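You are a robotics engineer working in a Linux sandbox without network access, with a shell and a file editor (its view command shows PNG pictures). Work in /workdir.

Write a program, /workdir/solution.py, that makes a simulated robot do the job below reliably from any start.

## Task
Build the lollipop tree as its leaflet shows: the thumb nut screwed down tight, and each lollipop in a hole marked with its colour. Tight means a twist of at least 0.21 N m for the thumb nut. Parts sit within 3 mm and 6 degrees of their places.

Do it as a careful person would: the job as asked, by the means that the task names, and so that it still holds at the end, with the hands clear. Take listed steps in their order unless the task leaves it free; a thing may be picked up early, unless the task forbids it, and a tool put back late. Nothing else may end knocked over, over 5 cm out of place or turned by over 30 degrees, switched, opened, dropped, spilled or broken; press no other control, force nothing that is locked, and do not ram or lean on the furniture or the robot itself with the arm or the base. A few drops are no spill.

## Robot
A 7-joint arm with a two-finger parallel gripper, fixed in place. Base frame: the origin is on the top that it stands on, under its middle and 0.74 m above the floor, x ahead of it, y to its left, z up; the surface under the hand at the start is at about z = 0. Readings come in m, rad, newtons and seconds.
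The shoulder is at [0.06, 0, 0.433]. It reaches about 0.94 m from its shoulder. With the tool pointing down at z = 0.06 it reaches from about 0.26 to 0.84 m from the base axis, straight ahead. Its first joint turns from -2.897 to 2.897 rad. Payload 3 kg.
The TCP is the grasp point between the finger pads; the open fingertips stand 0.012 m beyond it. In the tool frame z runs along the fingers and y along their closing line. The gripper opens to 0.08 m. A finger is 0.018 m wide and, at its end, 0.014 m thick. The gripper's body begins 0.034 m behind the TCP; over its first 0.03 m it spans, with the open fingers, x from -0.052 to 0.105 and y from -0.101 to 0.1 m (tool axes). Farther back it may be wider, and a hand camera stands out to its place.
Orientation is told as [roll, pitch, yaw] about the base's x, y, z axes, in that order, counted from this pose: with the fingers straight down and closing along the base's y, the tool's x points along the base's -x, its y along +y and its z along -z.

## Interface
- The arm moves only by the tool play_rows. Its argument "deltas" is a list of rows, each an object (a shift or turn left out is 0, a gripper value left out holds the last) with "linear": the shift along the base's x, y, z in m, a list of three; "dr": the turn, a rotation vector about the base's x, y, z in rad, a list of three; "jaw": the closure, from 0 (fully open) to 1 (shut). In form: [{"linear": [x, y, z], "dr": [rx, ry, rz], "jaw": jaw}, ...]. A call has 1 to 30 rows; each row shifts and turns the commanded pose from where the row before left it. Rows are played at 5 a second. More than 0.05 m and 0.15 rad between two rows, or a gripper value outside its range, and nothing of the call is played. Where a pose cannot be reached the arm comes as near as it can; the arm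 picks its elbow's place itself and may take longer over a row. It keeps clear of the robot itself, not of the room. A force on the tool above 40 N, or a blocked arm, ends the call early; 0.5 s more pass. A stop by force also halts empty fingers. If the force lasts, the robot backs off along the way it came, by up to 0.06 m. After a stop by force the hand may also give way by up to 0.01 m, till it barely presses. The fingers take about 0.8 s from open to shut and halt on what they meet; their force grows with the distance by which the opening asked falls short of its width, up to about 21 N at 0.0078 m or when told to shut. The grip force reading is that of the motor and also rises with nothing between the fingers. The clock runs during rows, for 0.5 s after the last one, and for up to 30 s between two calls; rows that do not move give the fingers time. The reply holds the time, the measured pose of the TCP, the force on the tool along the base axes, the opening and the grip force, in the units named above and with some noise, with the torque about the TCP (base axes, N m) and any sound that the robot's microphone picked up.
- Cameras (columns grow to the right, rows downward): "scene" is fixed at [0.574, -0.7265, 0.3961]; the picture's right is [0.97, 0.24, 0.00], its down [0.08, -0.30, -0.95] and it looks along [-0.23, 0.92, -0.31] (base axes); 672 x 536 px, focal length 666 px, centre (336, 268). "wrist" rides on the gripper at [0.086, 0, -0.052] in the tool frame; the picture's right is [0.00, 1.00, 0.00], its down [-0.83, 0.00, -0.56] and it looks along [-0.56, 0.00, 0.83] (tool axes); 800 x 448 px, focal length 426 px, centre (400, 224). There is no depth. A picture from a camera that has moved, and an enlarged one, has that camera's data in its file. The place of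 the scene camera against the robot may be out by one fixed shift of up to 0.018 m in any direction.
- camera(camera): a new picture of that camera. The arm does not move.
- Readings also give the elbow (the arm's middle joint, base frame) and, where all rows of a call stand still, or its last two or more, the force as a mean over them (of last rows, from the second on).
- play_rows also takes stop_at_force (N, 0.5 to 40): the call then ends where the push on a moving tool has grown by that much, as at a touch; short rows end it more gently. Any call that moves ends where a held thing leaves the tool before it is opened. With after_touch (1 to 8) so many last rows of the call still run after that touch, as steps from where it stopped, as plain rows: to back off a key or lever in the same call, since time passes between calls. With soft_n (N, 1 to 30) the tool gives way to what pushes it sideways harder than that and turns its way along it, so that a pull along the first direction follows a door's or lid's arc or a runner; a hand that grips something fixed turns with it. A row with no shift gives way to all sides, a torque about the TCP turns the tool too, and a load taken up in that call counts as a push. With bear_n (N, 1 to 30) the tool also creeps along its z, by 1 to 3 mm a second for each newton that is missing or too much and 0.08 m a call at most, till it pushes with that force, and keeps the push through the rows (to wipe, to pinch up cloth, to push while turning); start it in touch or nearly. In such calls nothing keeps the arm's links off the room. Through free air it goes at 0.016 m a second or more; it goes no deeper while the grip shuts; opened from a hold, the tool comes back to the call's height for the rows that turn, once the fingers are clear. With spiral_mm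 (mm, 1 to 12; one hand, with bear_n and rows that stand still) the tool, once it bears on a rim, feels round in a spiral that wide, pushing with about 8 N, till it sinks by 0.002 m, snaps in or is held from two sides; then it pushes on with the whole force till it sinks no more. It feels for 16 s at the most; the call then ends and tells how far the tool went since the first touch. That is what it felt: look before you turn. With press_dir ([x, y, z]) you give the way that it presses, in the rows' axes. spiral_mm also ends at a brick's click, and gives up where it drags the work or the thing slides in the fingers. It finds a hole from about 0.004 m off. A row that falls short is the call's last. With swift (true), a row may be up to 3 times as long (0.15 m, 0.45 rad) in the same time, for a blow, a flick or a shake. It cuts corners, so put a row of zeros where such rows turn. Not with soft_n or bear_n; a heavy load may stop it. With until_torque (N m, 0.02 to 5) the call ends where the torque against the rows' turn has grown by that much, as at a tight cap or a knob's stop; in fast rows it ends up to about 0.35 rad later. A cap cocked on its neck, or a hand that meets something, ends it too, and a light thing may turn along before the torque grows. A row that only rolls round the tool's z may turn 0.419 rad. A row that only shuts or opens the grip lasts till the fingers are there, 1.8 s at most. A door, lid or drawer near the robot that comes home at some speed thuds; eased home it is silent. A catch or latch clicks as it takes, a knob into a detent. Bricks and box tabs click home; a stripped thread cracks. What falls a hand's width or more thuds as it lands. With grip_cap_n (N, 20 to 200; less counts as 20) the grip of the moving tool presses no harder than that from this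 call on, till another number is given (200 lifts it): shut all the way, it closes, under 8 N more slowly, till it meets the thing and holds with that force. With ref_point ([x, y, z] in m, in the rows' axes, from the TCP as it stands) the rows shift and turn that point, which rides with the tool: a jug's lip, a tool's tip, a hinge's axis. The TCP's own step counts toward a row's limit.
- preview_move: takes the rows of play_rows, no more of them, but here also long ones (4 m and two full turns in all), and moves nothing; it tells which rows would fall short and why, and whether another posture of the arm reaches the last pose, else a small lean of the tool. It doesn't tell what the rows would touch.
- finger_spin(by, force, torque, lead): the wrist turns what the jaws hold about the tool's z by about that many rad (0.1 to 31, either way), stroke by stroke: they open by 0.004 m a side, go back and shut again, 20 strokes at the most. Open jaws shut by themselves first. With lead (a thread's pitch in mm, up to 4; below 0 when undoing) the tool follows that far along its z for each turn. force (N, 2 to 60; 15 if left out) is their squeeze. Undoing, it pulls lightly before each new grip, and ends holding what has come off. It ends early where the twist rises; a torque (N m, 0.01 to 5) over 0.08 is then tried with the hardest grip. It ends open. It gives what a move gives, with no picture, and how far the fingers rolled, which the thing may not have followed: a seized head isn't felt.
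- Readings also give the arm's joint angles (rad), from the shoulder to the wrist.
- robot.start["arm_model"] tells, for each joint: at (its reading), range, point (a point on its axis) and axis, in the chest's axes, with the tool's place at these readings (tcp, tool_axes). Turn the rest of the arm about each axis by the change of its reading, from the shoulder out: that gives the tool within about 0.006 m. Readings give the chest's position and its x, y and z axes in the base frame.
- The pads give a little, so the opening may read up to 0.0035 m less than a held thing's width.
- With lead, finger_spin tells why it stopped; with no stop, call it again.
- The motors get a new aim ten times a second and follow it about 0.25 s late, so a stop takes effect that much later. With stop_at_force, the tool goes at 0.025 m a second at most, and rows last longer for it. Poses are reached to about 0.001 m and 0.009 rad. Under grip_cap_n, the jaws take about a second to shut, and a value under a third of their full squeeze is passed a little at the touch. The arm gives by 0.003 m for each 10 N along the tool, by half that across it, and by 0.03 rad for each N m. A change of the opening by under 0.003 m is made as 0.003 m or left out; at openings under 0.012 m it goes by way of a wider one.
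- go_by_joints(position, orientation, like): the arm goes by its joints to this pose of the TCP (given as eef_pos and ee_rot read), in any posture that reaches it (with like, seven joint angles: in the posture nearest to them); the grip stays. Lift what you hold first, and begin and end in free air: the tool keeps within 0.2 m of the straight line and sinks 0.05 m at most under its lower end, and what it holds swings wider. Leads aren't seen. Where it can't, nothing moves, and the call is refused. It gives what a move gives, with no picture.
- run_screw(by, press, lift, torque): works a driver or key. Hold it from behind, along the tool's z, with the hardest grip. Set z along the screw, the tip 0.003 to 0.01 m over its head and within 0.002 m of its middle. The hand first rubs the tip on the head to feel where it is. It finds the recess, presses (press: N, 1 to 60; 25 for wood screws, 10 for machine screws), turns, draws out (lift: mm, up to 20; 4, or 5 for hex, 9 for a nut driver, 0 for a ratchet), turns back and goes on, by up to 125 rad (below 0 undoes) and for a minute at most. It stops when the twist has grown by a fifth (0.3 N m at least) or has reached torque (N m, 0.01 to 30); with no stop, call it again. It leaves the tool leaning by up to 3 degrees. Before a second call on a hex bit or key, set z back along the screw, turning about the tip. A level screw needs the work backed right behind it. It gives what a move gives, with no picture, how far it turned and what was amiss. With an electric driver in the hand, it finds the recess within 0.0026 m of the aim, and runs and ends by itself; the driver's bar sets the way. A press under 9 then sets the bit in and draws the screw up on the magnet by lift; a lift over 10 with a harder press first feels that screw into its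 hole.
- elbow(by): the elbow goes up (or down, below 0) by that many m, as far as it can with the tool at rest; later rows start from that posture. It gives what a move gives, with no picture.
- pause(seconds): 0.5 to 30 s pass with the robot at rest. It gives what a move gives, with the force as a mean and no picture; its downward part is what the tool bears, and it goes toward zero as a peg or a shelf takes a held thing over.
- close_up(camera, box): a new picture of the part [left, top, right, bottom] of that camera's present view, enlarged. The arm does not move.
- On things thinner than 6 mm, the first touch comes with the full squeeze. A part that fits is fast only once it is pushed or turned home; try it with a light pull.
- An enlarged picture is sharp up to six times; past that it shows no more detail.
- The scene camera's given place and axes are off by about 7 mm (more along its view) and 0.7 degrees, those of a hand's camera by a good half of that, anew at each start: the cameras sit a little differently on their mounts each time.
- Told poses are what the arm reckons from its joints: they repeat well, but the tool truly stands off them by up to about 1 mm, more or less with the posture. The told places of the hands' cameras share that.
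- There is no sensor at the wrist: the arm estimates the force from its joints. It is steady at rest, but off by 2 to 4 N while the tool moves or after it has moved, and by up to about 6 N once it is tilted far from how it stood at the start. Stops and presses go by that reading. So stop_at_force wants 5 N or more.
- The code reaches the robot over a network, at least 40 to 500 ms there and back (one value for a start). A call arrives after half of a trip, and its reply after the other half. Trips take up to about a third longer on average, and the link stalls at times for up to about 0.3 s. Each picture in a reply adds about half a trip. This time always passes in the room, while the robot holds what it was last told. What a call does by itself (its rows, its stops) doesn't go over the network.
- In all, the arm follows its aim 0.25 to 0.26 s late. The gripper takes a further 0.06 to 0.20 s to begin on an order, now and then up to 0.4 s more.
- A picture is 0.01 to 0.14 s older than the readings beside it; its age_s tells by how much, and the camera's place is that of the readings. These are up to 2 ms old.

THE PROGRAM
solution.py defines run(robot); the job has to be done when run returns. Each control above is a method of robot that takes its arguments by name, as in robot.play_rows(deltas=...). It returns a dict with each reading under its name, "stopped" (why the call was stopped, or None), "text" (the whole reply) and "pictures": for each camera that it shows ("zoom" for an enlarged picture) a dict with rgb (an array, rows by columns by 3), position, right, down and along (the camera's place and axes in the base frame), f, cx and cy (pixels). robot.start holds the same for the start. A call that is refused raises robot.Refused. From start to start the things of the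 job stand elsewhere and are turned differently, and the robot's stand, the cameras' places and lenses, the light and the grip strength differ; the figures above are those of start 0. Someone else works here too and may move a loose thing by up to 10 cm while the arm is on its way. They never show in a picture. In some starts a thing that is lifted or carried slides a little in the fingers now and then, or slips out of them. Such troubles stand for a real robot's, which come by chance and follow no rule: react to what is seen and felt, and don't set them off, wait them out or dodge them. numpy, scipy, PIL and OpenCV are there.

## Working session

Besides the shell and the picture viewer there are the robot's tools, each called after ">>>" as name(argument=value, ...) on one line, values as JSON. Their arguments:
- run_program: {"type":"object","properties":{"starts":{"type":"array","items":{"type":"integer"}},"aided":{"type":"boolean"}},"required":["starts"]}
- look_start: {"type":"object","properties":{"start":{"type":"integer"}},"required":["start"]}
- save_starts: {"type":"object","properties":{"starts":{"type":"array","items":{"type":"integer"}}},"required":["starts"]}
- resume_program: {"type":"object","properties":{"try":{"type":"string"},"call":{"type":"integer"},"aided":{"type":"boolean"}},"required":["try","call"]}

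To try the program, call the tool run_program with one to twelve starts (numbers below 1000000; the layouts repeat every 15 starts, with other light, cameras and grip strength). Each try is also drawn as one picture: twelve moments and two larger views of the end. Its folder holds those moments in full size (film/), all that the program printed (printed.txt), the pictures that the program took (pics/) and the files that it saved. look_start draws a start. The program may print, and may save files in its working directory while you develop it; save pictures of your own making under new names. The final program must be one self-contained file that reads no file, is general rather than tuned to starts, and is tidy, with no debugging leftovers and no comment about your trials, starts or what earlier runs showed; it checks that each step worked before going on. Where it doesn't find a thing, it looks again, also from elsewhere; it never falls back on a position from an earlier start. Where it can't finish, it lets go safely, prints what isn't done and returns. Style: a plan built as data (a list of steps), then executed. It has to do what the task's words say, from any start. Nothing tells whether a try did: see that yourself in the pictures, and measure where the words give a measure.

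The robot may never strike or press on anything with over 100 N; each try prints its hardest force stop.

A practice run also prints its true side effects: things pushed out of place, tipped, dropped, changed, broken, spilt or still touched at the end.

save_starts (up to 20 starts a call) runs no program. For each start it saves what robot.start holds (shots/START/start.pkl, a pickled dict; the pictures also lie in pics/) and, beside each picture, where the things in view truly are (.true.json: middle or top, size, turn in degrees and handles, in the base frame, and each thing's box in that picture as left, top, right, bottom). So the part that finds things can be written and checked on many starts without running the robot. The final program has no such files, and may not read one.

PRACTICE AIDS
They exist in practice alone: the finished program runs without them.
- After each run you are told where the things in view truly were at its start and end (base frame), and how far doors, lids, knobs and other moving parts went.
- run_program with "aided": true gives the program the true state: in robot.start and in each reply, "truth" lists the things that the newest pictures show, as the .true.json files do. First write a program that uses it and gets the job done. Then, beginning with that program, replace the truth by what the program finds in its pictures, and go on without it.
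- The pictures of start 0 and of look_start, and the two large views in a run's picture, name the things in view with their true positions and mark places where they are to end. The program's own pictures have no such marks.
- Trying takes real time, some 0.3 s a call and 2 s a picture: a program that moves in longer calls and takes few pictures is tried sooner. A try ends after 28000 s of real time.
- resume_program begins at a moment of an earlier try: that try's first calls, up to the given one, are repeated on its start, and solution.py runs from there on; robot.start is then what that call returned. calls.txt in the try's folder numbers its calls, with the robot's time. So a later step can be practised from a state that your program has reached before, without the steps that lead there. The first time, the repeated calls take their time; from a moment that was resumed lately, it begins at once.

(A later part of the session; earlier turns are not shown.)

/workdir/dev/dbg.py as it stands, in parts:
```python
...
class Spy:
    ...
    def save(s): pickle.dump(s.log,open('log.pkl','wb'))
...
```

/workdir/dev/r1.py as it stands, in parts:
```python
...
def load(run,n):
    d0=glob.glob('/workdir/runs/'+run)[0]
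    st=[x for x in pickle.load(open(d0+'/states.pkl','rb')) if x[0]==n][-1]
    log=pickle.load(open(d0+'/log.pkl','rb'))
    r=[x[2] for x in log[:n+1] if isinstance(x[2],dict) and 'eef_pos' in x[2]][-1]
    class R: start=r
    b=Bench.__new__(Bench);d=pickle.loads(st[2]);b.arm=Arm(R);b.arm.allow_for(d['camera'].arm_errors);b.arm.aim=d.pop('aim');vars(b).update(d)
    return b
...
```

View /workdir/runs/063_start177/film.png

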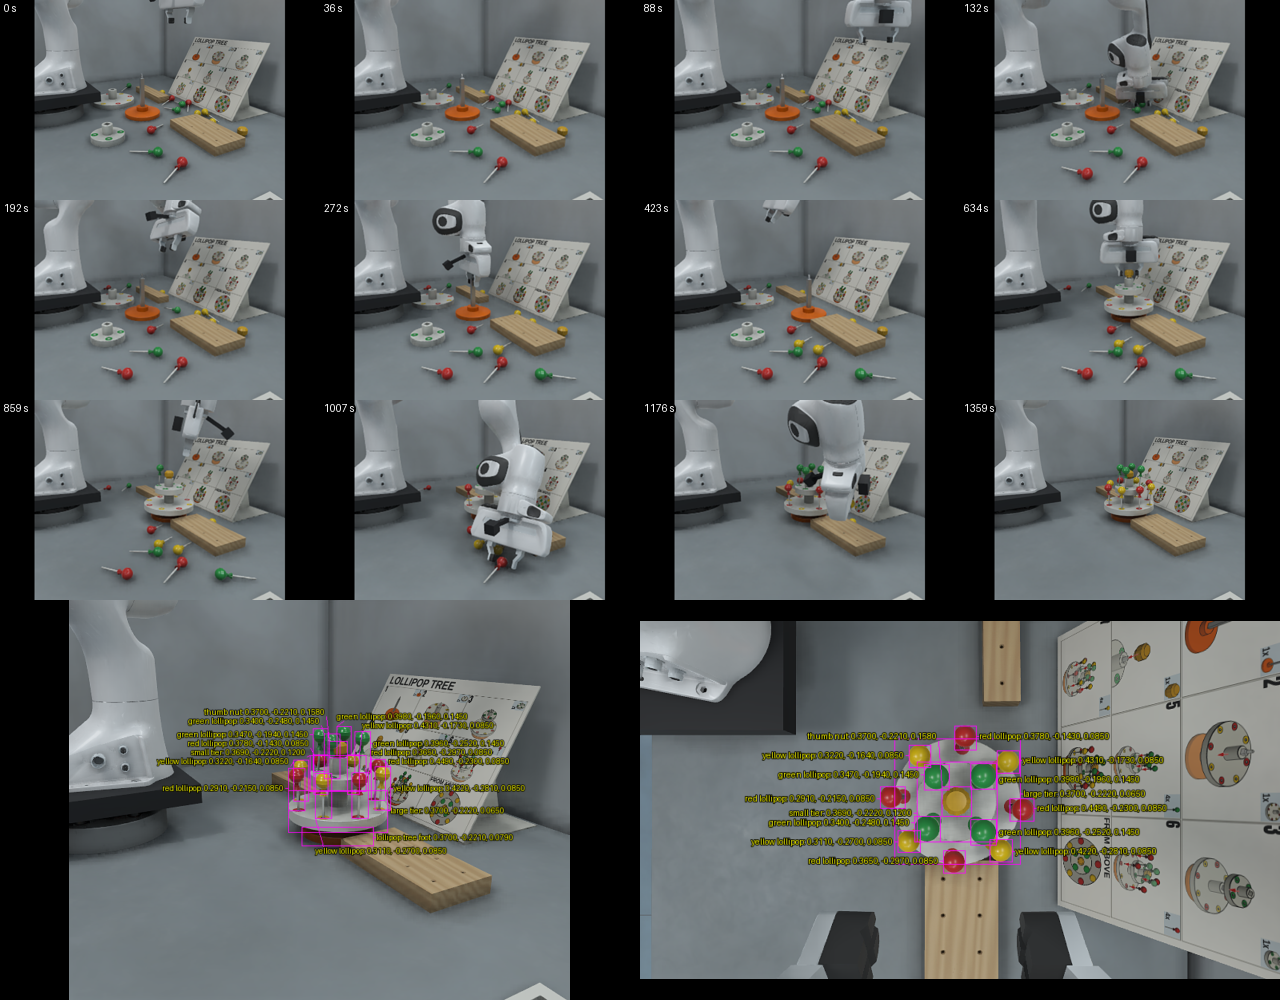

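```bash
cd /workdir/runs/063_start177; ls | head; cat printed.txt; grep -n -i "stop\|touch" calls.txt | head -40 | cut -c1-260; sed -n 1,5p calls.txt | cut -c1-300
```

```text
calls.txt
film
film.png
pics
printed.txt
solution.py
room round the foot: the hand met something on its way in; looking again
room round the foot: the hand met something on its way in; looking again
room round the foot: there is no way to take the yellow lollipop; looking again
room round the foot: there is no way to take the yellow lollipop; looking again
The tree is built.
1 5.4 s play_rows
2 6.2 s play_rows
3 8.2 s go_by_joints
4 10.2 s go_by_joints
5 12.2 s go_by_joints
```

```bash
cd /workdir/runs/063_start177; awk '$2>60 && $2<430' calls.txt | awk '{printf "%s:%s:%s  ",$1,$2,$4}'; echo; ls pics | grep png | head -90 | tr '\n' ' '; cd /workdir; grep -n "met something" -B25 -A10 src/i_hand.py
```

```text
36:82.2:go_by_joints  37:84.8:go_by_joints  38:85.0:camera  39:85.2:close_up  40:88.0:go_by_joints  41:89.8:go_by_joints  42:89.9:camera  43:90.1:close_up  44:92.7:go_by_joints  45:95.0:go_by_joints  46:95.1:camera  47:95.3:close_up  48:99.8:play_rows  49:101.0:go_by_joints  50:103.5:go_by_joints  51:103.6:camera  52:107.0:play_rows  53:108.3:play_rows  54:109.9:play_rows  55:112.4:go_by_joints  56:114.6:go_by_joints  57:119.1:play_rows  58:120.3:play_rows  59:121.7:play_rows  60:121.8:camera  61:124.7:play_rows  62:126.6:go_by_joints  63:127.9:go_by_joints  64:128.0:camera  65:131.6:play_rows  66:132.8:play_rows  67:134.4:play_rows  68:136.9:go_by_joints  69:140.7:play_rows  70:141.7:play_rows  71:143.1:play_rows  72:143.2:camera  73:145.1:play_rows  74:147.2:go_by_joints  75:149.3:go_by_joints  76:150.4:go_by_joints  77:150.5:camera  78:154.0:play_rows  79:155.7:play_rows  80:157.3:play_rows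  81:160.2:go_by_joints  82:161.3:go_by_joints  83:165.0:play_rows  84:166.0:play_rows  85:167.5:play_rows  86:167.6:camera  87:170.8:go_by_joints  88:172.8:go_by_joints  89:172.9:camera  90:173.1:close_up  91:181.5:play_rows  92:187.0:go_by_joints  93:188.8:go_by_joints  94:190.8:go_by_joints  95:192.5:go_by_joints  96:194.2:go_by_joints  97:194.4:camera  98:197.8:play_rows  99:199.0:play_rows  100:199.8:play_rows  101:201.2:play_rows  102:202.5:play_rows  103:203.6:play_rows  104:204.9:play_rows  105:208.2:play_rows  106:209.8:go_by_joints  107:211.6:go_by_joints  108:213.3:go_by_joints  109:214.7:go_by_joints  110:214.8:camera  111:218.3:play_rows  112:219.5:play_rows  113:221.1:play_rows  114:224.4:go_by_joints  115:228.2:play_rows  116:229.4:play_rows  117:230.8:play_rows  118:230.9:camera  119:232.7:play_rows  120:234.6:go_by_joints  121:236.7:go_by_joints  122:238.8:go_by_joints  123:238.9:camera  124:242.4:play_rows  125:243.9:play_rows  126:245.5:play_rows  127:247.9:go_by_joints  128:249.7:go_by_joints  129:253.4:play_rows  130:254.4:play_rows  131:255.8:play_rows  132:255.9:camera  133:258.1:go_by_joints  134:259.3:go_by_joints  135:259.4:camera  136:259.6:close_up  137:266.0:play_rows  138:268.1:go_by_joints  139:268.2:camera  140:271.6:play_rows  141:272.8:play_rows  142:273.6:play_rows  143:275.2:play_rows  144:276.2:play_rows  145:277.4:play_rows  146:278.8:play_rows  147:281.5:play_rows  148:283.4:go_by_joints  149:284.8:go_by_joints  150:284.9:camera  151:288.4:play_rows  152:289.6:play_rows  153:291.2:play_rows  154:293.6:go_by_joints  155:296.1:go_by_joints  156:300.0:play_rows  157:301.0:play_rows  158:302.4:play_rows  159:302.5:camera  160:304.6:play_rows  161:306.7:go_by_joints  162:306.9:camera  163:309.8:play_rows  164:310.8:play_rows  165:312.0:play_rows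  166:314.1:play_rows  167:316.7:go_by_joints  168:316.8:camera  169:319.0:go_by_joints  170:321.0:go_by_joints  171:321.1:camera  172:324.2:go_by_joints  173:324.3:camera  174:326.8:go_by_joints  175:329.0:go_by_joints  176:329.1:camera  177:331.1:go_by_joints  178:332.1:go_by_joints  179:332.2:camera  180:334.2:go_by_joints  181:334.4:camera  182:341.3:go_by_joints  183:343.5:go_by_joints  184:343.6:camera  185:343.8:close_up  186:346.1:go_by_joints  187:348.3:go_by_joints  188:350.4:go_by_joints  189:350.5:camera  190:350.7:close_up  191:352.8:go_by_joints  192:354.7:go_by_joints  193:354.8:camera  194:355.0:close_up  195:357.9:play_rows  196:360.2:go_by_joints  197:360.4:camera  198:363.3:play_rows  199:364.3:play_rows  200:365.5:play_rows  201:367.6:play_rows  202:369.6:go_by_joints  203:371.5:go_by_joints  204:372.4:go_by_joints  205:372.6:camera  206:374.9:go_by_joints  207:376.9:go_by_joints  208:377.0:camera  209:380.1:go_by_joints  210:380.2:camera  211:382.8:go_by_joints  212:385.0:go_by_joints  213:385.1:camera  214:387.2:go_by_joints  215:388.2:go_by_joints  216:388.3:camera  217:390.3:go_by_joints  218:390.4:camera  219:396.4:go_by_joints  220:398.7:go_by_joints  221:398.8:camera  222:398.9:close_up  223:401.3:go_by_joints  224:403.4:go_by_joints  225:405.6:go_by_joints  226:405.7:camera  227:405.9:close_up  228:407.9:go_by_joints  229:409.9:go_by_joints  230:410.0:camera  231:410.2:close_up  232:413.3:go_by_joints  233:413.4:camera  234:415.6:go_by_joints  235:417.6:go_by_joints  236:417.7:camera  237:420.8:go_by_joints  238:420.9:camera  239:423.4:go_by_joints  240:425.7:go_by_joints  241:425.8:camera  242:428.0:go_by_joints  243:429.0:go_by_joints  244:429.1:camera  
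000_scene.png 000_wrist.png 008_wrist.png 010_wrist.png 013_wrist.png 015_wrist.png 018_wrist.png 027_wrist.png 030_wrist.png 033_wrist.png 036_wrist.png 038_wrist.png 042_wrist.png 045_wrist.png 049_wrist.png 050_zoom.png 054_wrist.png 055_zoom.png 059_wrist.png 060_zoom.png 065_wrist.png 077_wrist.png 081_wrist.png 091_wrist.png 097_wrist.png 108_wrist.png 111_wrist.png 112_zoom.png 121_wrist.png 136_wrist.png 145_wrist.png 150_wrist.png 161_wrist.png 164_wrist.png 165_zoom.png 168_wrist.png 180_wrist.png 190_wrist.png 194_wrist.png 200_wrist.png 204_wrist.png 206_wrist.png 209_wrist.png 212_wrist.png 214_wrist.png 218_wrist.png 219_zoom.png 223_wrist.png 224_zoom.png 227_wrist.png 228_zoom.png 232_wrist.png 240_wrist.png 243_wrist.png 246_wrist.png 249_wrist.png 252_wrist.png 254_wrist.png 257_wrist.png 258_zoom.png 263_wrist.png 264_zoom.png 267_wrist.png 268_zoom.png 270_wrist.png 273_wrist.png 275_wrist.png 279_wrist.png 282_wrist.png 284_wrist.png 287_wrist.png 288_zoom.png 293_wrist.png 294_zoom.png 297_wrist.png 298_zoom.png 300_wrist.png 303_wrist.png 305_wrist.png 308_wrist.png 312_wrist.png 314_wrist.png 317_wrist.png 318_zoom.png 322_wrist.png 323_zoom.png 326_wrist.png 327_zoom.png 330_wrist.png 331_zoom.png 1-
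2-
3-# ---------------------------------------------------------------- taking and leaving things
4-
5-EMPTY_GAP = 0.0012
6-
7-
8-@contextmanager
9-def trying(bench, visit):
10-    """Notes the visit as a setback if it ends in trouble, so that another one is chosen next time."""
11-    try:
12-        yield
13-    except Trouble:
14-        bench.setbacks.append(visit)
15-        raise
16-
17-
18-def come_in(bench, way, place, axes, short=0.0):
19-    """Feels its way in from the end of a way to a pose, or to a little short of it."""
20-    arm, bench.way_out = bench.arm, place + way.shifts
21-    goal = place + short * unit(way.shifts[1])
22-    for _ in range(2):
23-        corners = bench.way_out[1:1 + present_leg(bench)][::-1]
24-        if not arm.move(np.vstack([corners, goal]), axes, stop_at_force=8) or norm(arm.place - goal) < 0.003:
25-            return
26:    raise Trouble("the hand met something on its way in")
27-
28-
29-def present_leg(bench):
30-    away, lengths = norm(bench.way_out - bench.arm.place), norm(np.diff(bench.way_out, axis=0))
31-    return int(np.argmin(away[:-1] + away[1:] - lengths))
32-
33-
34-def withdraw(bench, **options):
35-    if bench.way_out is not None:
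36-        if bench.arm.move(bench.way_out[1 + present_leg(bench):], step=0.02, **options):
```

```bash
cd /workdir/runs/063_start177; python3 - <<'E'
from PIL import Image
import json
fs=['190','194','200','206','209','212','214','232']
im=Image.new('RGB',(1600,448*4))
for k,f in enumerate(fs):
    im.paste(Image.open(f'pics/{f}_wrist.png').convert('RGB'),(800*(k%2),448*(k//2)))
    print(f,json.load(open(f'pics/{f}_wrist.json'))['position'])
im.save('/workdir/dev/t.png')
E
ls pics | sed -n 100,135p | tr '\n' ' '
```

```text
190 [0.2389, -0.405, 0.1655]
194 [0.3677, -0.3511, 0.1414]
200 [0.4658, -0.5352, 0.4388]
206 [0.1668, -0.204, 0.4386]
209 [0.244, 0.1262, 0.4324]
212 [0.4677, 0.1252, 0.4388]
214 [0.4262, -0.2058, 0.4387]
232 [0.5181, -0.437, 0.1395]
227_wrist.png 228_zoom.json 228_zoom.png 232_wrist.json 232_wrist.png 240_wrist.json 240_wrist.png 243_wrist.json 243_wrist.png 246_wrist.json 246_wrist.png 249_wrist.json 249_wrist.png 252_wrist.json 252_wrist.png 254_wrist.json 254_wrist.png 257_wrist.json 257_wrist.png 258_zoom.json 258_zoom.png 263_wrist.json 263_wrist.png 264_zoom.json 264_zoom.png 267_wrist.json 267_wrist.png 268_zoom.json 268_zoom.png 270_wrist.json 270_wrist.png 273_wrist.json 273_wrist.png 275_wrist.json 275_wrist.png 279_wrist.json 
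```

View /workdir/dev/t.png

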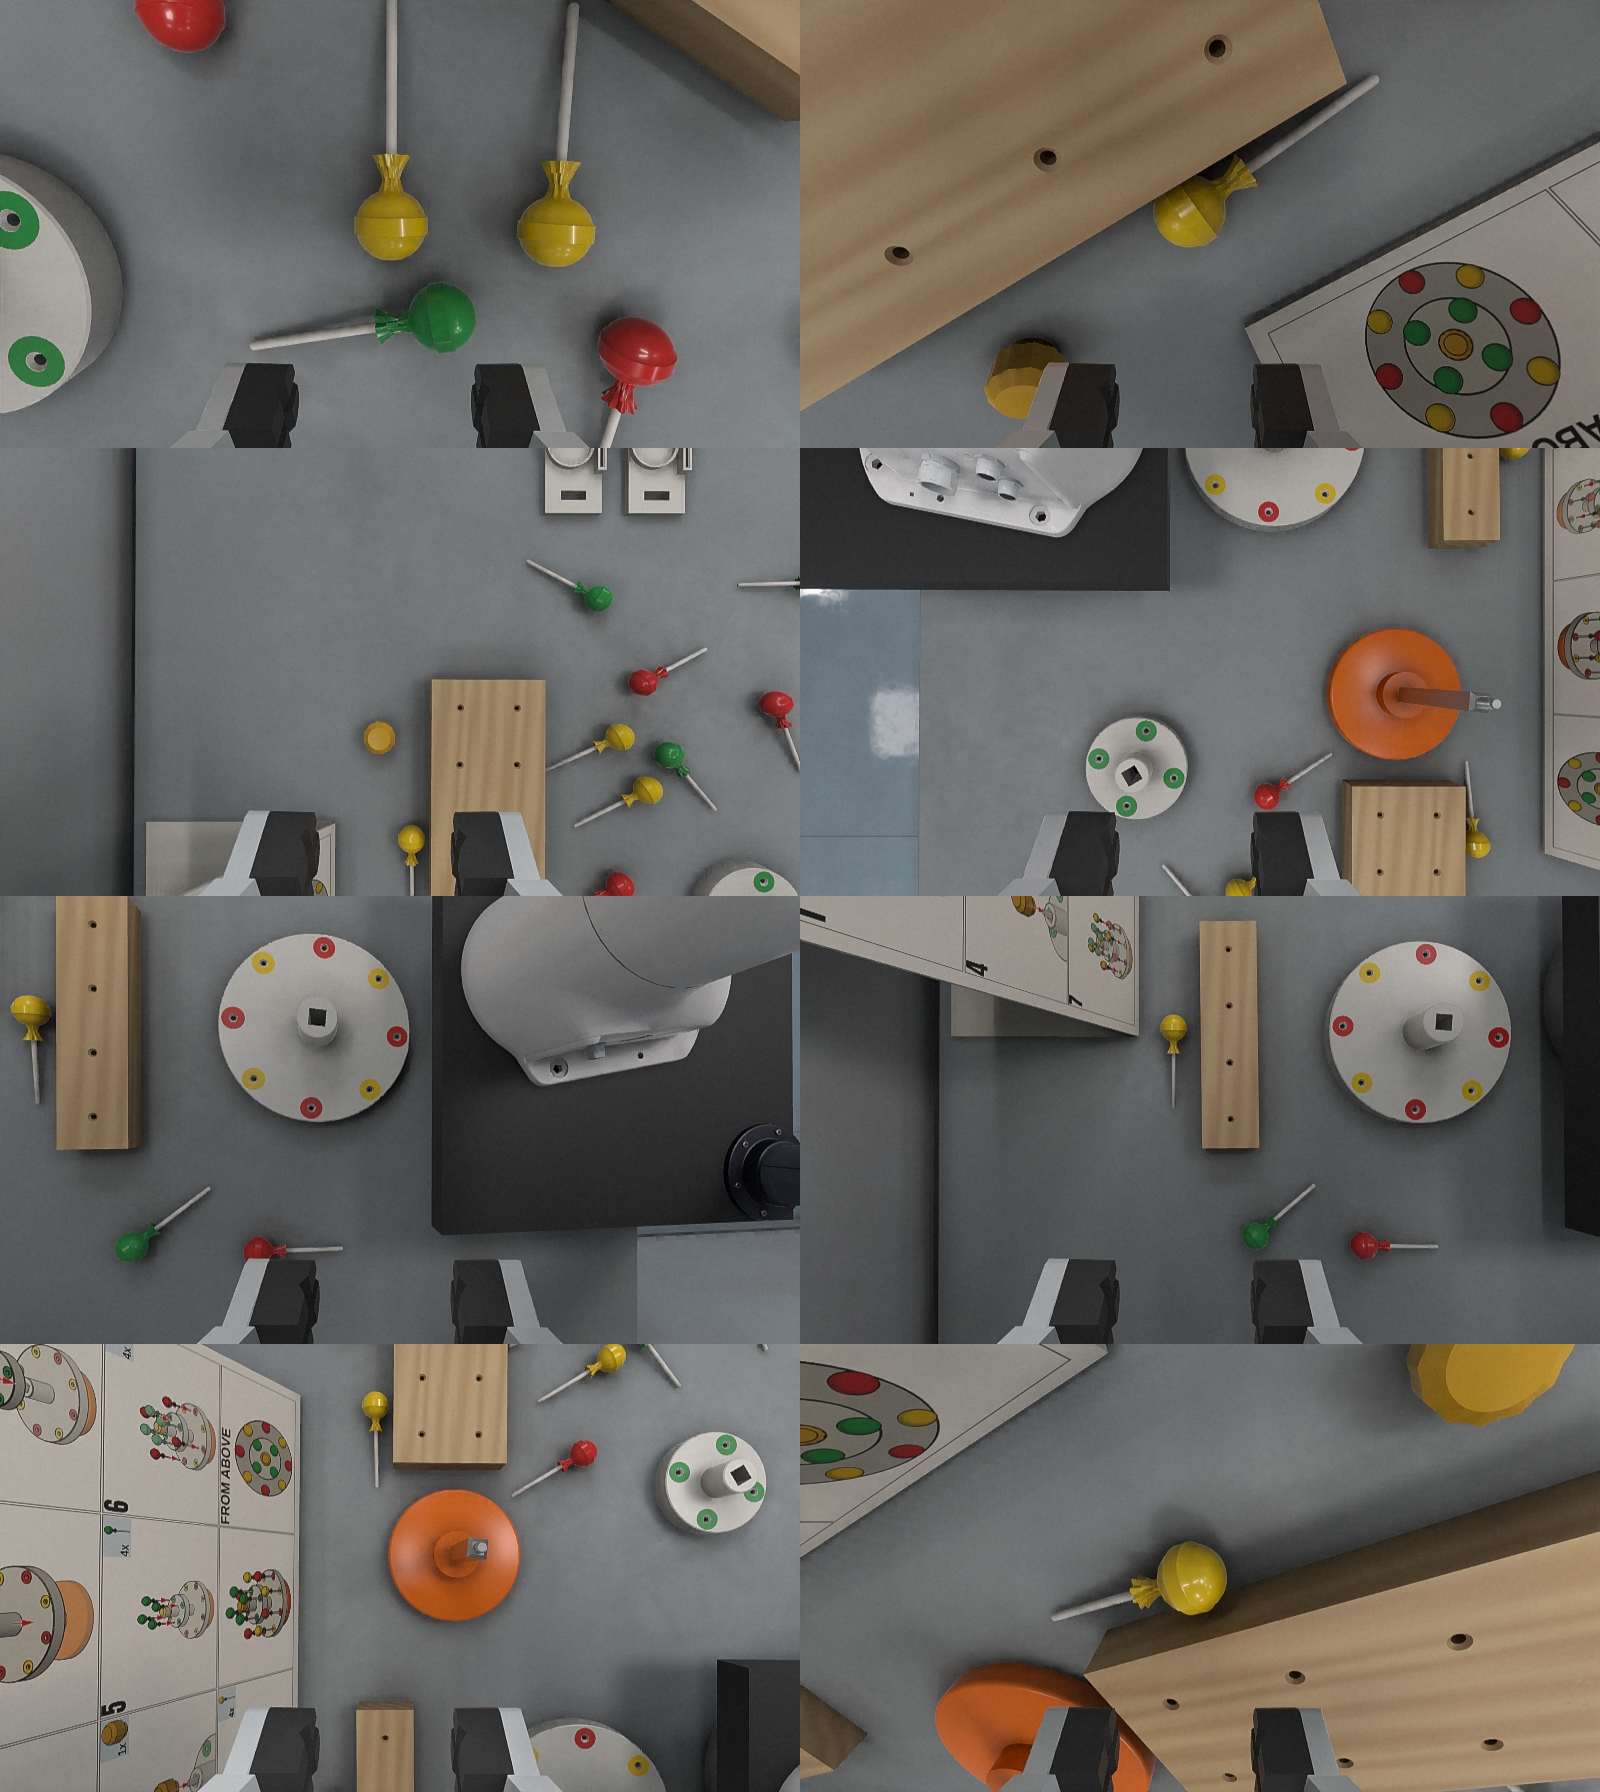

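```bash
cd /workdir/dev; cat wrapper.py; cat ev.sh; cat ../src/c_robot.py
```

```text
import sys; sys.path.insert(0,'/workdir/dev')
import trace_ as T
def run(robot): T.run(robot,limit=1500)
#!/bin/bash
# events of a run
for d in /workdir/runs/$1*; do [ -f $d/trace.txt ] && mv $d/trace.txt $d/printed.txt; echo "## $(basename $d): $(grep -c '^   #' $d/printed.txt) calls, $(grep -c '^> shift @' $d/printed.txt) shifts, $(grep -c '^> survey' $d/printed.txt) surveys, $(grep '^< press_down' $d/printed.txt | awk '$3>0.0075' | wc -l) misses"
awk '/^   # /{n=$2} /looking again|^Not done|^The tree|Error|Traceback|KeyboardInt/{print "   @" n, $0}' $d/printed.txt | cut -c1-200; done


# ---------------------------------------------------------------- driving the robot

OPEN_GAP = 0.08


def floats(values):
    return [float(v) for v in values]


@dataclass(frozen=True)
class Reading:
    """The hand's pose, the joint angles and the opening, as the robot tells them."""
    place: np.ndarray
    axes: np.ndarray
    q: np.ndarray
    gap: float

    @staticmethod
    def of(reply):
        return Reading(np.array(reply["eef_pos"]), Rotation.from_euler("xyz", reply["ee_rot"]).as_matrix() @ DOWN,
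                       np.array(reply["joint angles"]), reply["finger_gap"])


@dataclass(frozen=True)
class ArmErrors:
    """What has to be added to told heights to count them from the table, and to told joint angles."""
    level: float = 0.0
    zeros: np.ndarray = field(default_factory=lambda: np.zeros(7))

    def corrected(self, place, axes, q):
        """Where something on the hand truly is that is told to be at a pose."""
        (told, true), (told_axes, true_axes) = tool_pose(np.array([q, q + self.zeros]))
        turn = true_axes @ told_axes.T
        return true + turn @ (place - told) + self.level * UP, turn @ axes


class Arm:
    """The robot, with its readings and its commanded pose kept track of and corrected for its errors."""

    def __init__(self, robot):
        self.robot, self.reading = robot, Reading.of(robot.start)
        self.knocks = 0  # how often it ran into something on a way that was thought to be free
        self.allow_for(ArmErrors())

    def allow_for(self, errors):
        self.errors = errors
        self.note(self.reading)
        self.aim = self.place, self.axes

    def note(self, reading):
        self.reading, self.q, self.gap = reading, reading.q + self.errors.zeros, reading.gap
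        self.place, self.axes = self.errors.corrected(reading.place, reading.axes, reading.q)

    def call(self, control, **arguments):
        try:
            reply = getattr(self.robot, control)(**arguments)
        except self.robot.Refused as refusal:
            raise Trouble(f"{control} was refused: {refusal}") from None
        if "eef_pos" in reply:
            self.note(Reading.of(reply))
        return reply

    def play(self, rows, **options):
        """Plays rows, and tells whether they were cut short."""
        reply = self.call("play_rows", deltas=rows, **options)
        for row in rows:
            self.aim = self.aim[0] + row.get("linear", 0), turned(row.get("dr", (0, 0, 0))) @ self.aim[1]
        cut = reply["stopped"] is not None or "out of reach" in reply["text"]
        if cut or "bear_n" in options:
            self.aim = self.place, self.axes
        return cut

    def move(self, places, axes=None, step=0.025, **options):
        """Straight legs through the places, turning on the first; tells whether they were cut short."""
        rows, turn = [], np.zeros(3) if axes is None else turn_between(self.aim[1], axes)
        for shift in np.diff(np.vstack([self.aim[0], places]), axis=0):
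            count = int(max(norm(shift) / step, norm(turn) / 0.1)) + 1
            rows += [{"linear": floats(shift / count), "dr": floats(turn / count)}] * count
            turn = np.zeros(3)
        return any(self.play(rows[k:k + 30], **options) for k in range(0, len(rows), 30))

    def grip(self, gap):
        self.play([{"jaw": float(np.clip(1 - gap / OPEN_GAP, 0, 1))}])

    def go(self, start, goal):
        """A straight move of the joints, made in shorter legs where a long one is refused."""
        length, told = np.abs(goal - start).max(), goal - self.errors.zeros
        place, axes = tool_pose(told)
        aim = self.errors.corrected(place, axes, told)
        if length < 1.4:
            try:
                reply = self.call("go_by_joints", position=floats(place), like=floats(told),
                                  orientation=floats(Rotation.from_matrix(axes @ DOWN).as_euler("xyz")))
            except Trouble:
                if length < 0.3:
                    if self.move(*aim):
                        raise
                    return
            else:
                if reply["stopped"] is not None:
                    self.aim = self.place, self.axes
                    self.knocks += "left the tool" not in reply["stopped"]
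                    raise Trouble("the arm stopped on its way: " + reply["stopped"].split(";")[0])
                self.aim = aim
                return
        for leg in pairwise(np.linspace(start, goal, max(2, int(length / 1.2) + 1) + 1)):
            self.go(*leg)
```

```bash
cd /workdir; cat src/h_plan.py
```

```text
# ---------------------------------------------------------------- planning to take and to leave things

HANDY_COST, SPINNING_REACH = 3.5, 0.345


@dataclass(frozen=True)
class Holds:
    """Ways to hold a thing: its places and axes in the tool's frame, and how much each is disliked."""
    places: np.ndarray
    axes: np.ndarray
    costs: np.ndarray
    width: float  # the opening that is read when it is held
    gaps: tuple  # openings for coming and going, the widest first

    def only(self, held):
        return replace(self, places=held.place[None], axes=held.axes[None], costs=np.zeros(1))


@dataclass
class Way:
    """Straight legs of the tool away from a pose, as the shifts to their corners, and the posture at their end."""
    shifts: np.ndarray
    q: np.ndarray


@dataclass(eq=False)
class Visit:
    """A pose in which the hand takes or leaves a thing, with its ways there when empty and when loaded."""
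    thing: Thing
    holds: Holds
    place: np.ndarray
    axes: np.ndarray
    gap: float
    empty: Way
    loaded: Way
    cost: float

    @property
    def held(self):
        return self.thing.seen_from(self.place, self.axes)


def first(found):
    return next(iter(found), None)


def tool_poses(places, axes, held_places, held_axes):
    """Where the tool is when a thing that it holds so stands so."""
    tools = axes @ np.swapaxes(held_axes, -1, -2)
    return places - (tools @ held_places[..., None])[..., 0], tools


def upright_holds(height, pitches, width, gaps):
    """Holds on a standing thing's axis at a height, with the hand leaning by the pitches, the first one liked best."""
    axes = np.swapaxes(ry(rad(pitches)) @ DOWN, 1, 2)
    return Holds(-height * axes[..., 2], axes, 2 * np.abs(rad(pitches) - rad(pitches[0])), width, gaps)


def tier_holds(kind, pitches=(57, 50, 64, 72, 40, 30)):
    return upright_holds(kind.height - 0.012, pitches, 2 * kind.hub + 0.0005, (0.06, 0.05))


def nut_holds(pitches=(0,)):
    return upright_holds(0.016, pitches, 0.0305, (0.052, 0.044, 0.039))


def turning_holds():
    """Holds on the nut's middle from any side of its axis; the nearer to its top, the better it can be stood up."""
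    pitch, k = grid(rad(np.arange(-170, 181, 10)), np.arange(3))
    axes = np.swapaxes(ry(pitch) @ DOWN, 1, 2)
    offsets = np.array([(0, 0, 0.002), (-0.003, 0, 0.004), (0.003, 0, 0.004)])
    return replace(nut_holds(), places=offsets[k] - NUT_MIDDLE * axes[..., 2], axes=axes,
                   costs=3 * np.abs(pitch) + 0.3 * (k > 0))


def lying(colour, middle, way):
    """A lollipop that lies on the table with its stick pointing that way."""
    slope = np.arccos((STICK_RADIUS - HEAD_HEIGHT) / STICK_REACH)
    return Lollipop(colour, middle + HEAD_HEIGHT * UP - 0.034 * heading(way), rz(way) @ ry(slope))


def candidates(things, holds, turns):
    """Tool poses for every thing, hold and turn about the thing's axis, with the thing's and the hold's number."""
    t, h, turn = grid(np.arange(len(things)), np.arange(len(holds.costs)), turns)
    places, axes = (np.array([getattr(thing, key) for thing in things]) for key in ("place", "axes"))
    return *tool_poses(places[t], axes[t] @ rz(turn), holds.places[h], holds.axes[h]), t, h


def lollipop_holds(pitches, skews, offsets, stations, width, gaps):
    """Holds by the stick's angles from the fingers, the grasped point's offset and its station along the stick."""
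    pitch, skew, k, station = grid(rad(pitches), rad(skews), np.arange(len(offsets)), stations)
    axes, offset = ry(pitch) @ rx(skew), np.array(offsets)[k]
    costs = 1.5 * np.abs(skew) + (norm(offset * (1.5, 0, 1)) / 0.009) ** 2 + 10 * (station - stations[0])
    holds = Holds(offset - station[:, None] * axes[..., 2], axes, costs, width, gaps)
    shape = Lollipop("", np.zeros(3), np.eye(3)).shape()
    hands = tool_poses(np.zeros(3), np.eye(3), holds.places, axes)
    free = (hand_clearance(shape, *hands, width + 0.003) > -0.001) & (hand_clearance(shape, *hands, gaps[-1]) > 0.0005)
    heights = hand_height(*candidates([lying("", np.zeros(3), 0.0)], holds, spins(15))[:2], gaps[-1])
    free &= heights.reshape(len(costs), -1).max(1) > -0.006
    return Holds(holds.places[free], axes[free], costs[free], width, gaps)


POST_HOLDS = upright_holds(0.128, (0, 15, 30), POST_SIDE, (0.04,))
ROCKING_HOLD = Holds(np.zeros((1, 3)), np.eye(3)[None], np.zeros(1), 0.032, (0.032,))
HEAD_OFFSETS = (0, 0, 0), (0, 0, 0.003), (-0.003, 0, 0.005), (0, 0, 0.007)
HEAD_GRIP = 0.0256, (0.042, 0.036, 0.032)
PLAIN_HOLDS = lollipop_holds([39, 29, 49], [0], HEAD_OFFSETS[2:3], [0.0], *HEAD_GRIP)
PLANTING_HOLDS = lollipop_holds(np.arange(24, 57, 5.0), np.arange(-24, 25, 12), HEAD_OFFSETS, [0.0], *HEAD_GRIP)
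SHIFTING_HOLDS = (
    lollipop_holds(np.arange(-165, 180, 15), np.arange(-45, 46, 15), HEAD_OFFSETS[1:], [0.0], *HEAD_GRIP),
    lollipop_holds(np.arange(-165, 180, 15), [-75, -65, -55, -45, 45, 55, 65, 75],
                   [(x, 0, z) for x in (-0.0055, -0.003, 0, 0.003, 0.0055) for z in (0.005, 0.0075, 0.009)],
                   [0.0], *HEAD_GRIP),
    lollipop_holds(np.r_[-150:-29:15, 30:151:15], [0], [(0, 0, z) for z in (0.003, 0.006, 0.0075, 0.009)],
                   [0.04, 0.05, 0.06, 0.068], 0.003, (0.022, 0.013)),
)


def fitting_holds(camera, thing):
    """The holds with which a thing is built in; of a lollipop the camera has to see the whole stick."""
    if not isinstance(thing, Lollipop):
        return tier_holds(thing.kind) if isinstance(thing, Tier) else nut_holds()
    border = camera.border(PLANTING_HOLDS.places + STICK_REACH * PLANTING_HOLDS.axes[..., 2])
    costs = PLANTING_HOLDS.costs + np.where(border > 25, np.maximum(0, 1 - border / 80) ** 2, np.inf)
    return replace(PLANTING_HOLDS, costs=costs)


def shifting_holds(thing):
    """The families of holds with which a thing can be moved over the table."""
    if isinstance(thing, Lollipop):
        return SHIFTING_HOLDS
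    if isinstance(thing, Tier):
        return [tier_holds(thing.kind, (30, 0, 15, 45, 60, 72))]
    return [nut_holds((0, 15, 30, 45, -15, -30)) if thing.upright else turning_holds()]


def rate_poses(room, places, axes, costs, gap, least, near=None, most=2000):
    """The costs of tool poses with tightness and awkwardness added (infinite: impossible), and their postures."""
    height, postures = hand_height(places, axes, gap), np.zeros((len(places), 7))
    costs = costs + np.where(height > 0.0003, 0.6 * np.maximum(0, 1 - height / 0.003) ** 2, np.inf)
    k = np.flatnonzero(np.isfinite(costs))
    if len(k):
        middle = places[k].mean(0)
        gaps = hand_clearance((room + OWN_BODY).around(middle, 0.21 + norm(places[k] - middle).max()),
                              places[k], axes[k], gap)
        costs[k] += np.where(gaps > least, 2 * np.maximum(0, 1 - gaps / 0.012) ** 2, np.inf)
    order = np.argsort(costs)[:np.isfinite(costs).sum()]
    costs[order[most:]] = np.inf
    for k in np.array_split(order[:most], len(order[:most]) // 400 + 1):
        postures[k], effort = best_postures(room, places[k], axes[k], near)
        costs[k] += effort
    return costs, postures


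def likeness(places, axes, place, turn):
    """1 for tool poses that are the same as the given one, falling to 0 as they differ."""
    return np.exp(-(norm(places - place) / 0.03) ** 2 - 2 * (3 - (axes * turn).sum((1, 2))))


def legs_away(axes, loaded, rise):
    """Ways out from a pose, the plainest first."""
    back = -axes[:, 2]
    backing = [[0.07 * back], [0.07 * back, 0.07 * UP], [0.03 * back, 0.1 * UP], [0.13 * back]]
    rising = [[0.08 * UP], [0.15 * UP]]
    aside = [[length * heading(bearing(back) + turn), *then] for then in ([0.1 * UP], []) for length in (0.05, 0.12)
             for turn in rad([0, 45, -45, 90, -90, 135, -135, 180])]
    if rise:
        return [[rise * UP] + legs for legs in [[], [0.04 * UP]] + backing + rising + aside]
    return ((rising + backing if loaded else backing + rising)
            + [[start] + legs for legs in aside for start in (0.032 * UP, 0.008 * UP, 0.035 * back)])


def find_way(room, q, gap, load=None, rise=0.0):
    """A way out from a posture on which nothing gets tighter than it is there."""
    place, axes = tool_pose(q)
    near = (room + OWN_BODY).around(place, 0.45)

    def gaps_at(shifts):
        poses = place + shifts, np.broadcast_to(axes, (len(shifts), 3, 3))
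        found = np.minimum(hand_clearance(near, *poses, gap), 4 * hand_height(*poses, gap))
        return np.column_stack([found] + ([] if load is None else [load_clearance(near, *poses, load)]))

    needed = np.minimum(gaps_at(np.zeros((1, 3))), 0.005) - 0.001
    if rise:
        needed[:, 1:][needed[:, 1:] < 0] = -1  # what is threaded on or stuck in something
    for legs in legs_away(axes, load is not None, rise):
        corners = np.cumsum([np.zeros(3)] + legs, 0)
        between = np.vstack([np.linspace(a, b, int(norm(b - a) / 0.007) + 2) for a, b in pairwise(corners)])
        if (gaps_at(corners[-1:]).min() > 0.016
                and all((gaps_at(part) > needed).all() for part in (between[2::5], between))):
            path = track(q, place + corners[1:], axes)
            if (path is not None and np.min(arm_clearance(room, path)) > 0
                    and joint_room(path).min() > min(joint_room(q), 0.07) - 0.008):
                return Way(corners, path[-1])
    return None


def visits(bench, room, things, holds, turns, dislike=None, least=0.0015, rise=0.0):
    """Visits at which the hand holds one of the things where it stands or is to stand, the best first."""
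    places, axes, t, h = candidates(things, holds, turns)
    costs = holds.costs[h] + (0 if dislike is None else dislike(places, axes, t))
    for setback in bench.setbacks:
        costs = costs + 3 * likeness(places, axes, setback.place, setback.axes) + (norm(places - setback.place) < 0.02)
    costs, postures = rate_poses(room, places, axes, costs, holds.gaps[-1], least, bench.arm.q, most=600)
    for _ in range(10):
        k = costs.argmin()
        if np.isinf(costs[k]):
            return
        thing, pose = things[t[k]], (places[k:k + 1], axes[k:k + 1])
        rooms = [min(hand_clearance(room + OWN_BODY, *pose, gap)[0], 4 * hand_height(*pose, gap)[0], 0.004)
                 for gap in holds.gaps]
        gap = holds.gaps[np.argmax(np.array(rooms) > rooms[-1] - 0.0004)]
        load = thing.seen_from(places[k], axes[k]).shape().balls
        loaded = find_way(room, postures[k], holds.width, load, rise)
        empty = loaded and find_way(room + thing.shape(), postures[k], gap)
        if empty:
            yield Visit(thing, holds, places[k], axes[k], gap, empty, loaded, costs[k])
        costs += 2 * likeness(places, axes, places[k], axes[k])
        costs[k] = np.inf


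def tiers_on(foot):
    return [Tier(name, at_height(foot.place, kind.seat), foot.axes) for name, kind in TIERS.items()]


def grown_tree(foot):
    """The room that the tree will take when it is finished."""
    return sum((tier.shape() for tier in tiers_on(foot)),
               Shape(drums=[foot.drum(0.088, 0.06, 0.134), foot.drum(0.052, 0.1, 0.194)]))


def drawing_out(bench, thing):
    """How far a thing has to go straight up before it is free."""
    if isinstance(thing, Lollipop):
        return 0.045 * (thing.stick[2] < -0.95)
    return (STUD_TOP + 0.03 - thing.place[2]) * (thing.place[2] > 0.03 and bench.on_post(thing))


def picks(bench, room, thing, holds, least=0.0015, dislike=None):
    return visits(bench, room, [thing], holds, spins(10), dislike, least, drawing_out(bench, thing))


def fittings(bench, room, targets, holds, turns, dislike=None):
    return visits(bench, room, targets, holds, turns, dislike, 0.001, drawing_out(bench, targets[0]))


def fit_for(room, target, holds, turns):
    """The holds, each with the cost added of bringing the thing to its target with it."""
    places, axes, _, h = candidates([target], holds, turns)
    costs = rate_poses(room, places, axes, holds.costs[h], holds.gaps[-1], 0.003)[0]
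    return replace(holds, costs=costs.reshape(len(holds.costs), -1).min(1))


def free_spots(bench, thing, room):
    """Places on the table for the thing, well apart and the roomiest first, each with its cost."""
    place, yaw = bench.leaflet
    tall = sum(map(grown_tree, bench.named("foot")), leaflet_shape(place, yaw) + STAND)
    spots = np.column_stack(grid(np.arange(-0.42, 0.46, 0.025), np.arange(-0.46, -0.07, 0.025), [0]))
    spots = place + spots @ rz(yaw).T
    free = (room + STAND).distance(spots + HEAD_HEIGHT * UP) - thing.radius
    costs = (np.where(free > 0.005, 4 * np.maximum(0, 1 - free / 0.09) ** 2, np.inf) + 4 * np.abs(norm(spots) - 0.52)
             + 6 * np.maximum(0, 1 - tall.solid_distance(spots + 0.07 * UP) / 0.2) ** 2 + norm(spots - bench.arm.place)
             + 3 * sum(norm((spots - old)[:, :2]) < 0.06 for old in bench.vacated))
    while True:
        spot = spots[costs.argmin()]
        yield spot, costs.min()
        costs[norm(spots - spot) < 0.08] = np.inf


def resting_places(bench, thing):
    """Poses for the thing on free parts of the table from which it is easy to take again, and their costs."""
    room, fixtures = (sum(map(grown_tree, bench.named("foot")), bench.room(*without))
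                      for without in ([thing], [other for other in bench.things if not isinstance(other, Block)]))
    spots = list(islice(free_spots(bench, thing, room), 14))
    if isinstance(thing, Lollipop):
        poses = [(lying(thing.name, spot, way), cost) for spot, cost in spots for way in spins(30)]
        holds, turns = PLAIN_HOLDS, [np.pi]
    else:
        poses = [(replace(thing, place=spot, axes=np.eye(3)), cost) for spot, cost in spots]
        holds, turns = fitting_holds(bench.camera, thing), spins(30)
    things, costs = zip(*poses)
    places, axes, _, _ = candidates(things, holds, turns)
    for around, least in ((room, 0.008), (fixtures, 0.004)):
        retaking = rate_poses(around, places, axes, 0.0, holds.gaps[0], least)[0].reshape(len(things), -1)
        costs = costs + np.minimum(np.sort(retaking)[:, 1], 6)
    best = np.argsort(costs)[:60]
    return [things[k] for k in best], costs[best]


def ways_to_leave(thing):
    """Poses in which a thing may be let go on its resting place, each with how much it is disliked."""
    if isinstance(thing, Lollipop):
        return [(thing.shifted(lift * UP), 150 * lift) for lift in (0.001, 0.004, 0.008)]
    if isinstance(thing, Nut):
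        return [(nut, 0.07 * lean) for lean in (0, 20, 60, 90, 105) for nut in thing.leaning([lean])]
    return [(thing, 0.0)]


def layings(bench, held, holds, places=None):
    """Visits at which the held thing can be put down."""
    ways = [(way, cost + dislike) for thing, cost in zip(*places or resting_places(bench, held))
            for way, dislike in ways_to_leave(thing)]
    things, costs = zip(*ways)
    return visits(bench, bench.room(), things, holds.only(held), spins(15),
                  lambda places, axes, t: np.array(costs)[t], least=0.005)


def standing_in(bench, colour):
    """A lollipop as it is to stand in each free hole of the colour, those nearest the robot first."""
    holes = [tier.holes()[k][1] for (tier, k), taken in zip(bench.holes(colour), bench.planted(colour)) if not taken]
    return [standing(colour, hole) for hole in sorted(holes, key=norm)]


def plantings(bench, targets, holds):
    """Visits at which a lollipop is planted, liked less for a later target and where the tree hides the stick."""
    room = bench.room()

    def dislike(places, axes, t):
        eyes = places + axes @ bench.camera.seat + 0.025 * UP
        tips = np.array([target.tip + 0.025 * UP for target in targets])[t]
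        lines = np.concatenate([np.linspace(tips + rise * UP, eyes, 12) for rise in (0.0, 0.015, 0.03)])
        return 2.0 * t + 2.5 * (room.around(targets[0].place, 0.35).distance(lines).min(0) < 0.004)

    return fittings(bench, room, targets, holds, spins(7.5), dislike)


def cheapest(found):
    return min(filter(None, found), key=lambda visit: visit.cost, default=None)


def pick_for_planting(bench, colour):
    """The best visit to a loose lollipop that gives a hold with which it can go into a hole, or None."""
    for target in standing_in(bench, colour):
        holds = fit_for(bench.room(), target, fitting_holds(bench.camera, target), spins(15))
        spare = holds.costs.min()
        offers = [pick for lollipop in bench.loose(colour)
                  for pick in islice(picks(bench, bench.room(lollipop), lollipop, holds), 3) if pick.cost < spare + 4.5]
        for pick in sorted(offers, key=lambda pick: pick.cost):
            if first(plantings(bench, [target], holds.only(pick.held))):
                return pick
    return None


def pick_for_post(bench, thing, target, turns, dislike=None):
    """A visit to a tier or the nut that gives a hold with which it can go on the post, or None."""
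    room, holds = bench.room(thing), fitting_holds(bench.camera, thing)
    return first(pick for pick in picks(bench, room, thing, fit_for(room, target, holds, spins(15)), dislike=dislike)
                 if first(fittings(bench, room, [target], holds.only(pick.held), turns)))


def pick_for_shifting(bench, thing, room, least):
    """A visit to the thing that gives a hold with which it can be laid down in a better place, or None."""
    found = [pick for holds in shifting_holds(thing) for pick in islice(picks(bench, room, thing, holds, least), 5)]
    places = resting_places(bench, thing) if found else None
    return first(pick for pick in sorted(found, key=lambda pick: pick.cost)
                 if first(layings(bench, pick.held, pick.holds, places)))


def crowding(bench):
    """The parts so near the foot that the tree would keep the hand from them."""
    foot = bench.find("foot")
    parts = bench.loose(*LOLLIPOP_COLOURS) + bench.named("nut") + bench.named("small tier")
    room = bench.room(*parts, *bench.named("large tier")) + grown_tree(foot)
    return [part for part in parts if norm((part.place - foot.place)[:2]) < 0.22
            and not first(picks(bench, room, part, fitting_holds(bench.camera, part), 0.003))]


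def site_cost(bench, foot):
    """How hard the hardest step of building on this foot would be; near the shoulder the nut is hard to spin."""
    tiers, worst = tiers_on(foot), HANDY_COST + (SPINNING_REACH - norm((foot.place - SHOULDER)[:2])) / 0.005
    room = sum((part.shape() for part in (foot, *tiers)), leaflet_shape(*bench.leaflet))
    for colour in LOLLIPOP_COLOURS:
        for hole in sorted((hole for tier in tiers for mark, hole in tier.holes() if mark == colour), key=norm):
            lollipop = standing(colour, hole)
            visit = first(fittings(bench, room, [lollipop], PLAIN_HOLDS, spins(15)))
            worst, room = max(worst, visit.cost if visit else 20.0), room + lollipop.shape()
    return worst


def better_site(bench):
    """The foot slid clear of the robot's stand and the leaflet, if some hole is hard to reach where it is."""
    foot = bench.find("foot")
    now = site_cost(bench, foot)
    if now < HANDY_COST:
        return None
    reach, way = grid(np.arange(0, 0.15, 0.02), spins(15))
    paths = np.linspace(foot.place, foot.place + reach[:, None] * heading(way), 12)
    gaps = bench.room(foot).distance(paths + HEAD_HEIGHT * UP).min(0)
    from_stand, from_leaflet = (shape.solid_distance(paths[-1] + 0.08 * UP)
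                                for shape in (STAND, leaflet_shape(*bench.leaflet)))
    from_shoulder = norm((paths[-1] - SHOULDER)[:, :2])
    cramped = (np.maximum(0, 0.3 - from_stand) ** 2 + 2 * np.maximum(0, 0.21 - from_leaflet) ** 2
               + 4 * np.maximum(0, SPINNING_REACH + 0.02 - from_shoulder) ** 2 + 0.05 * reach ** 2)
    spot = paths[-1, np.where(gaps > min(gaps[0] - 0.001, FOOT_RADIUS + 0.008), cramped, np.inf).argmin()]
    costs = {Foot("foot", spot, rz(foot.yaw + turn)): abs(turn) for turn in rad([0, 15, -15, 30, -30, 45])}
    costs = {site: cost + site_cost(bench, site) for site, cost in costs.items()}
    return min(costs, key=costs.get) if min(costs.values()) < now - 1 else None
```

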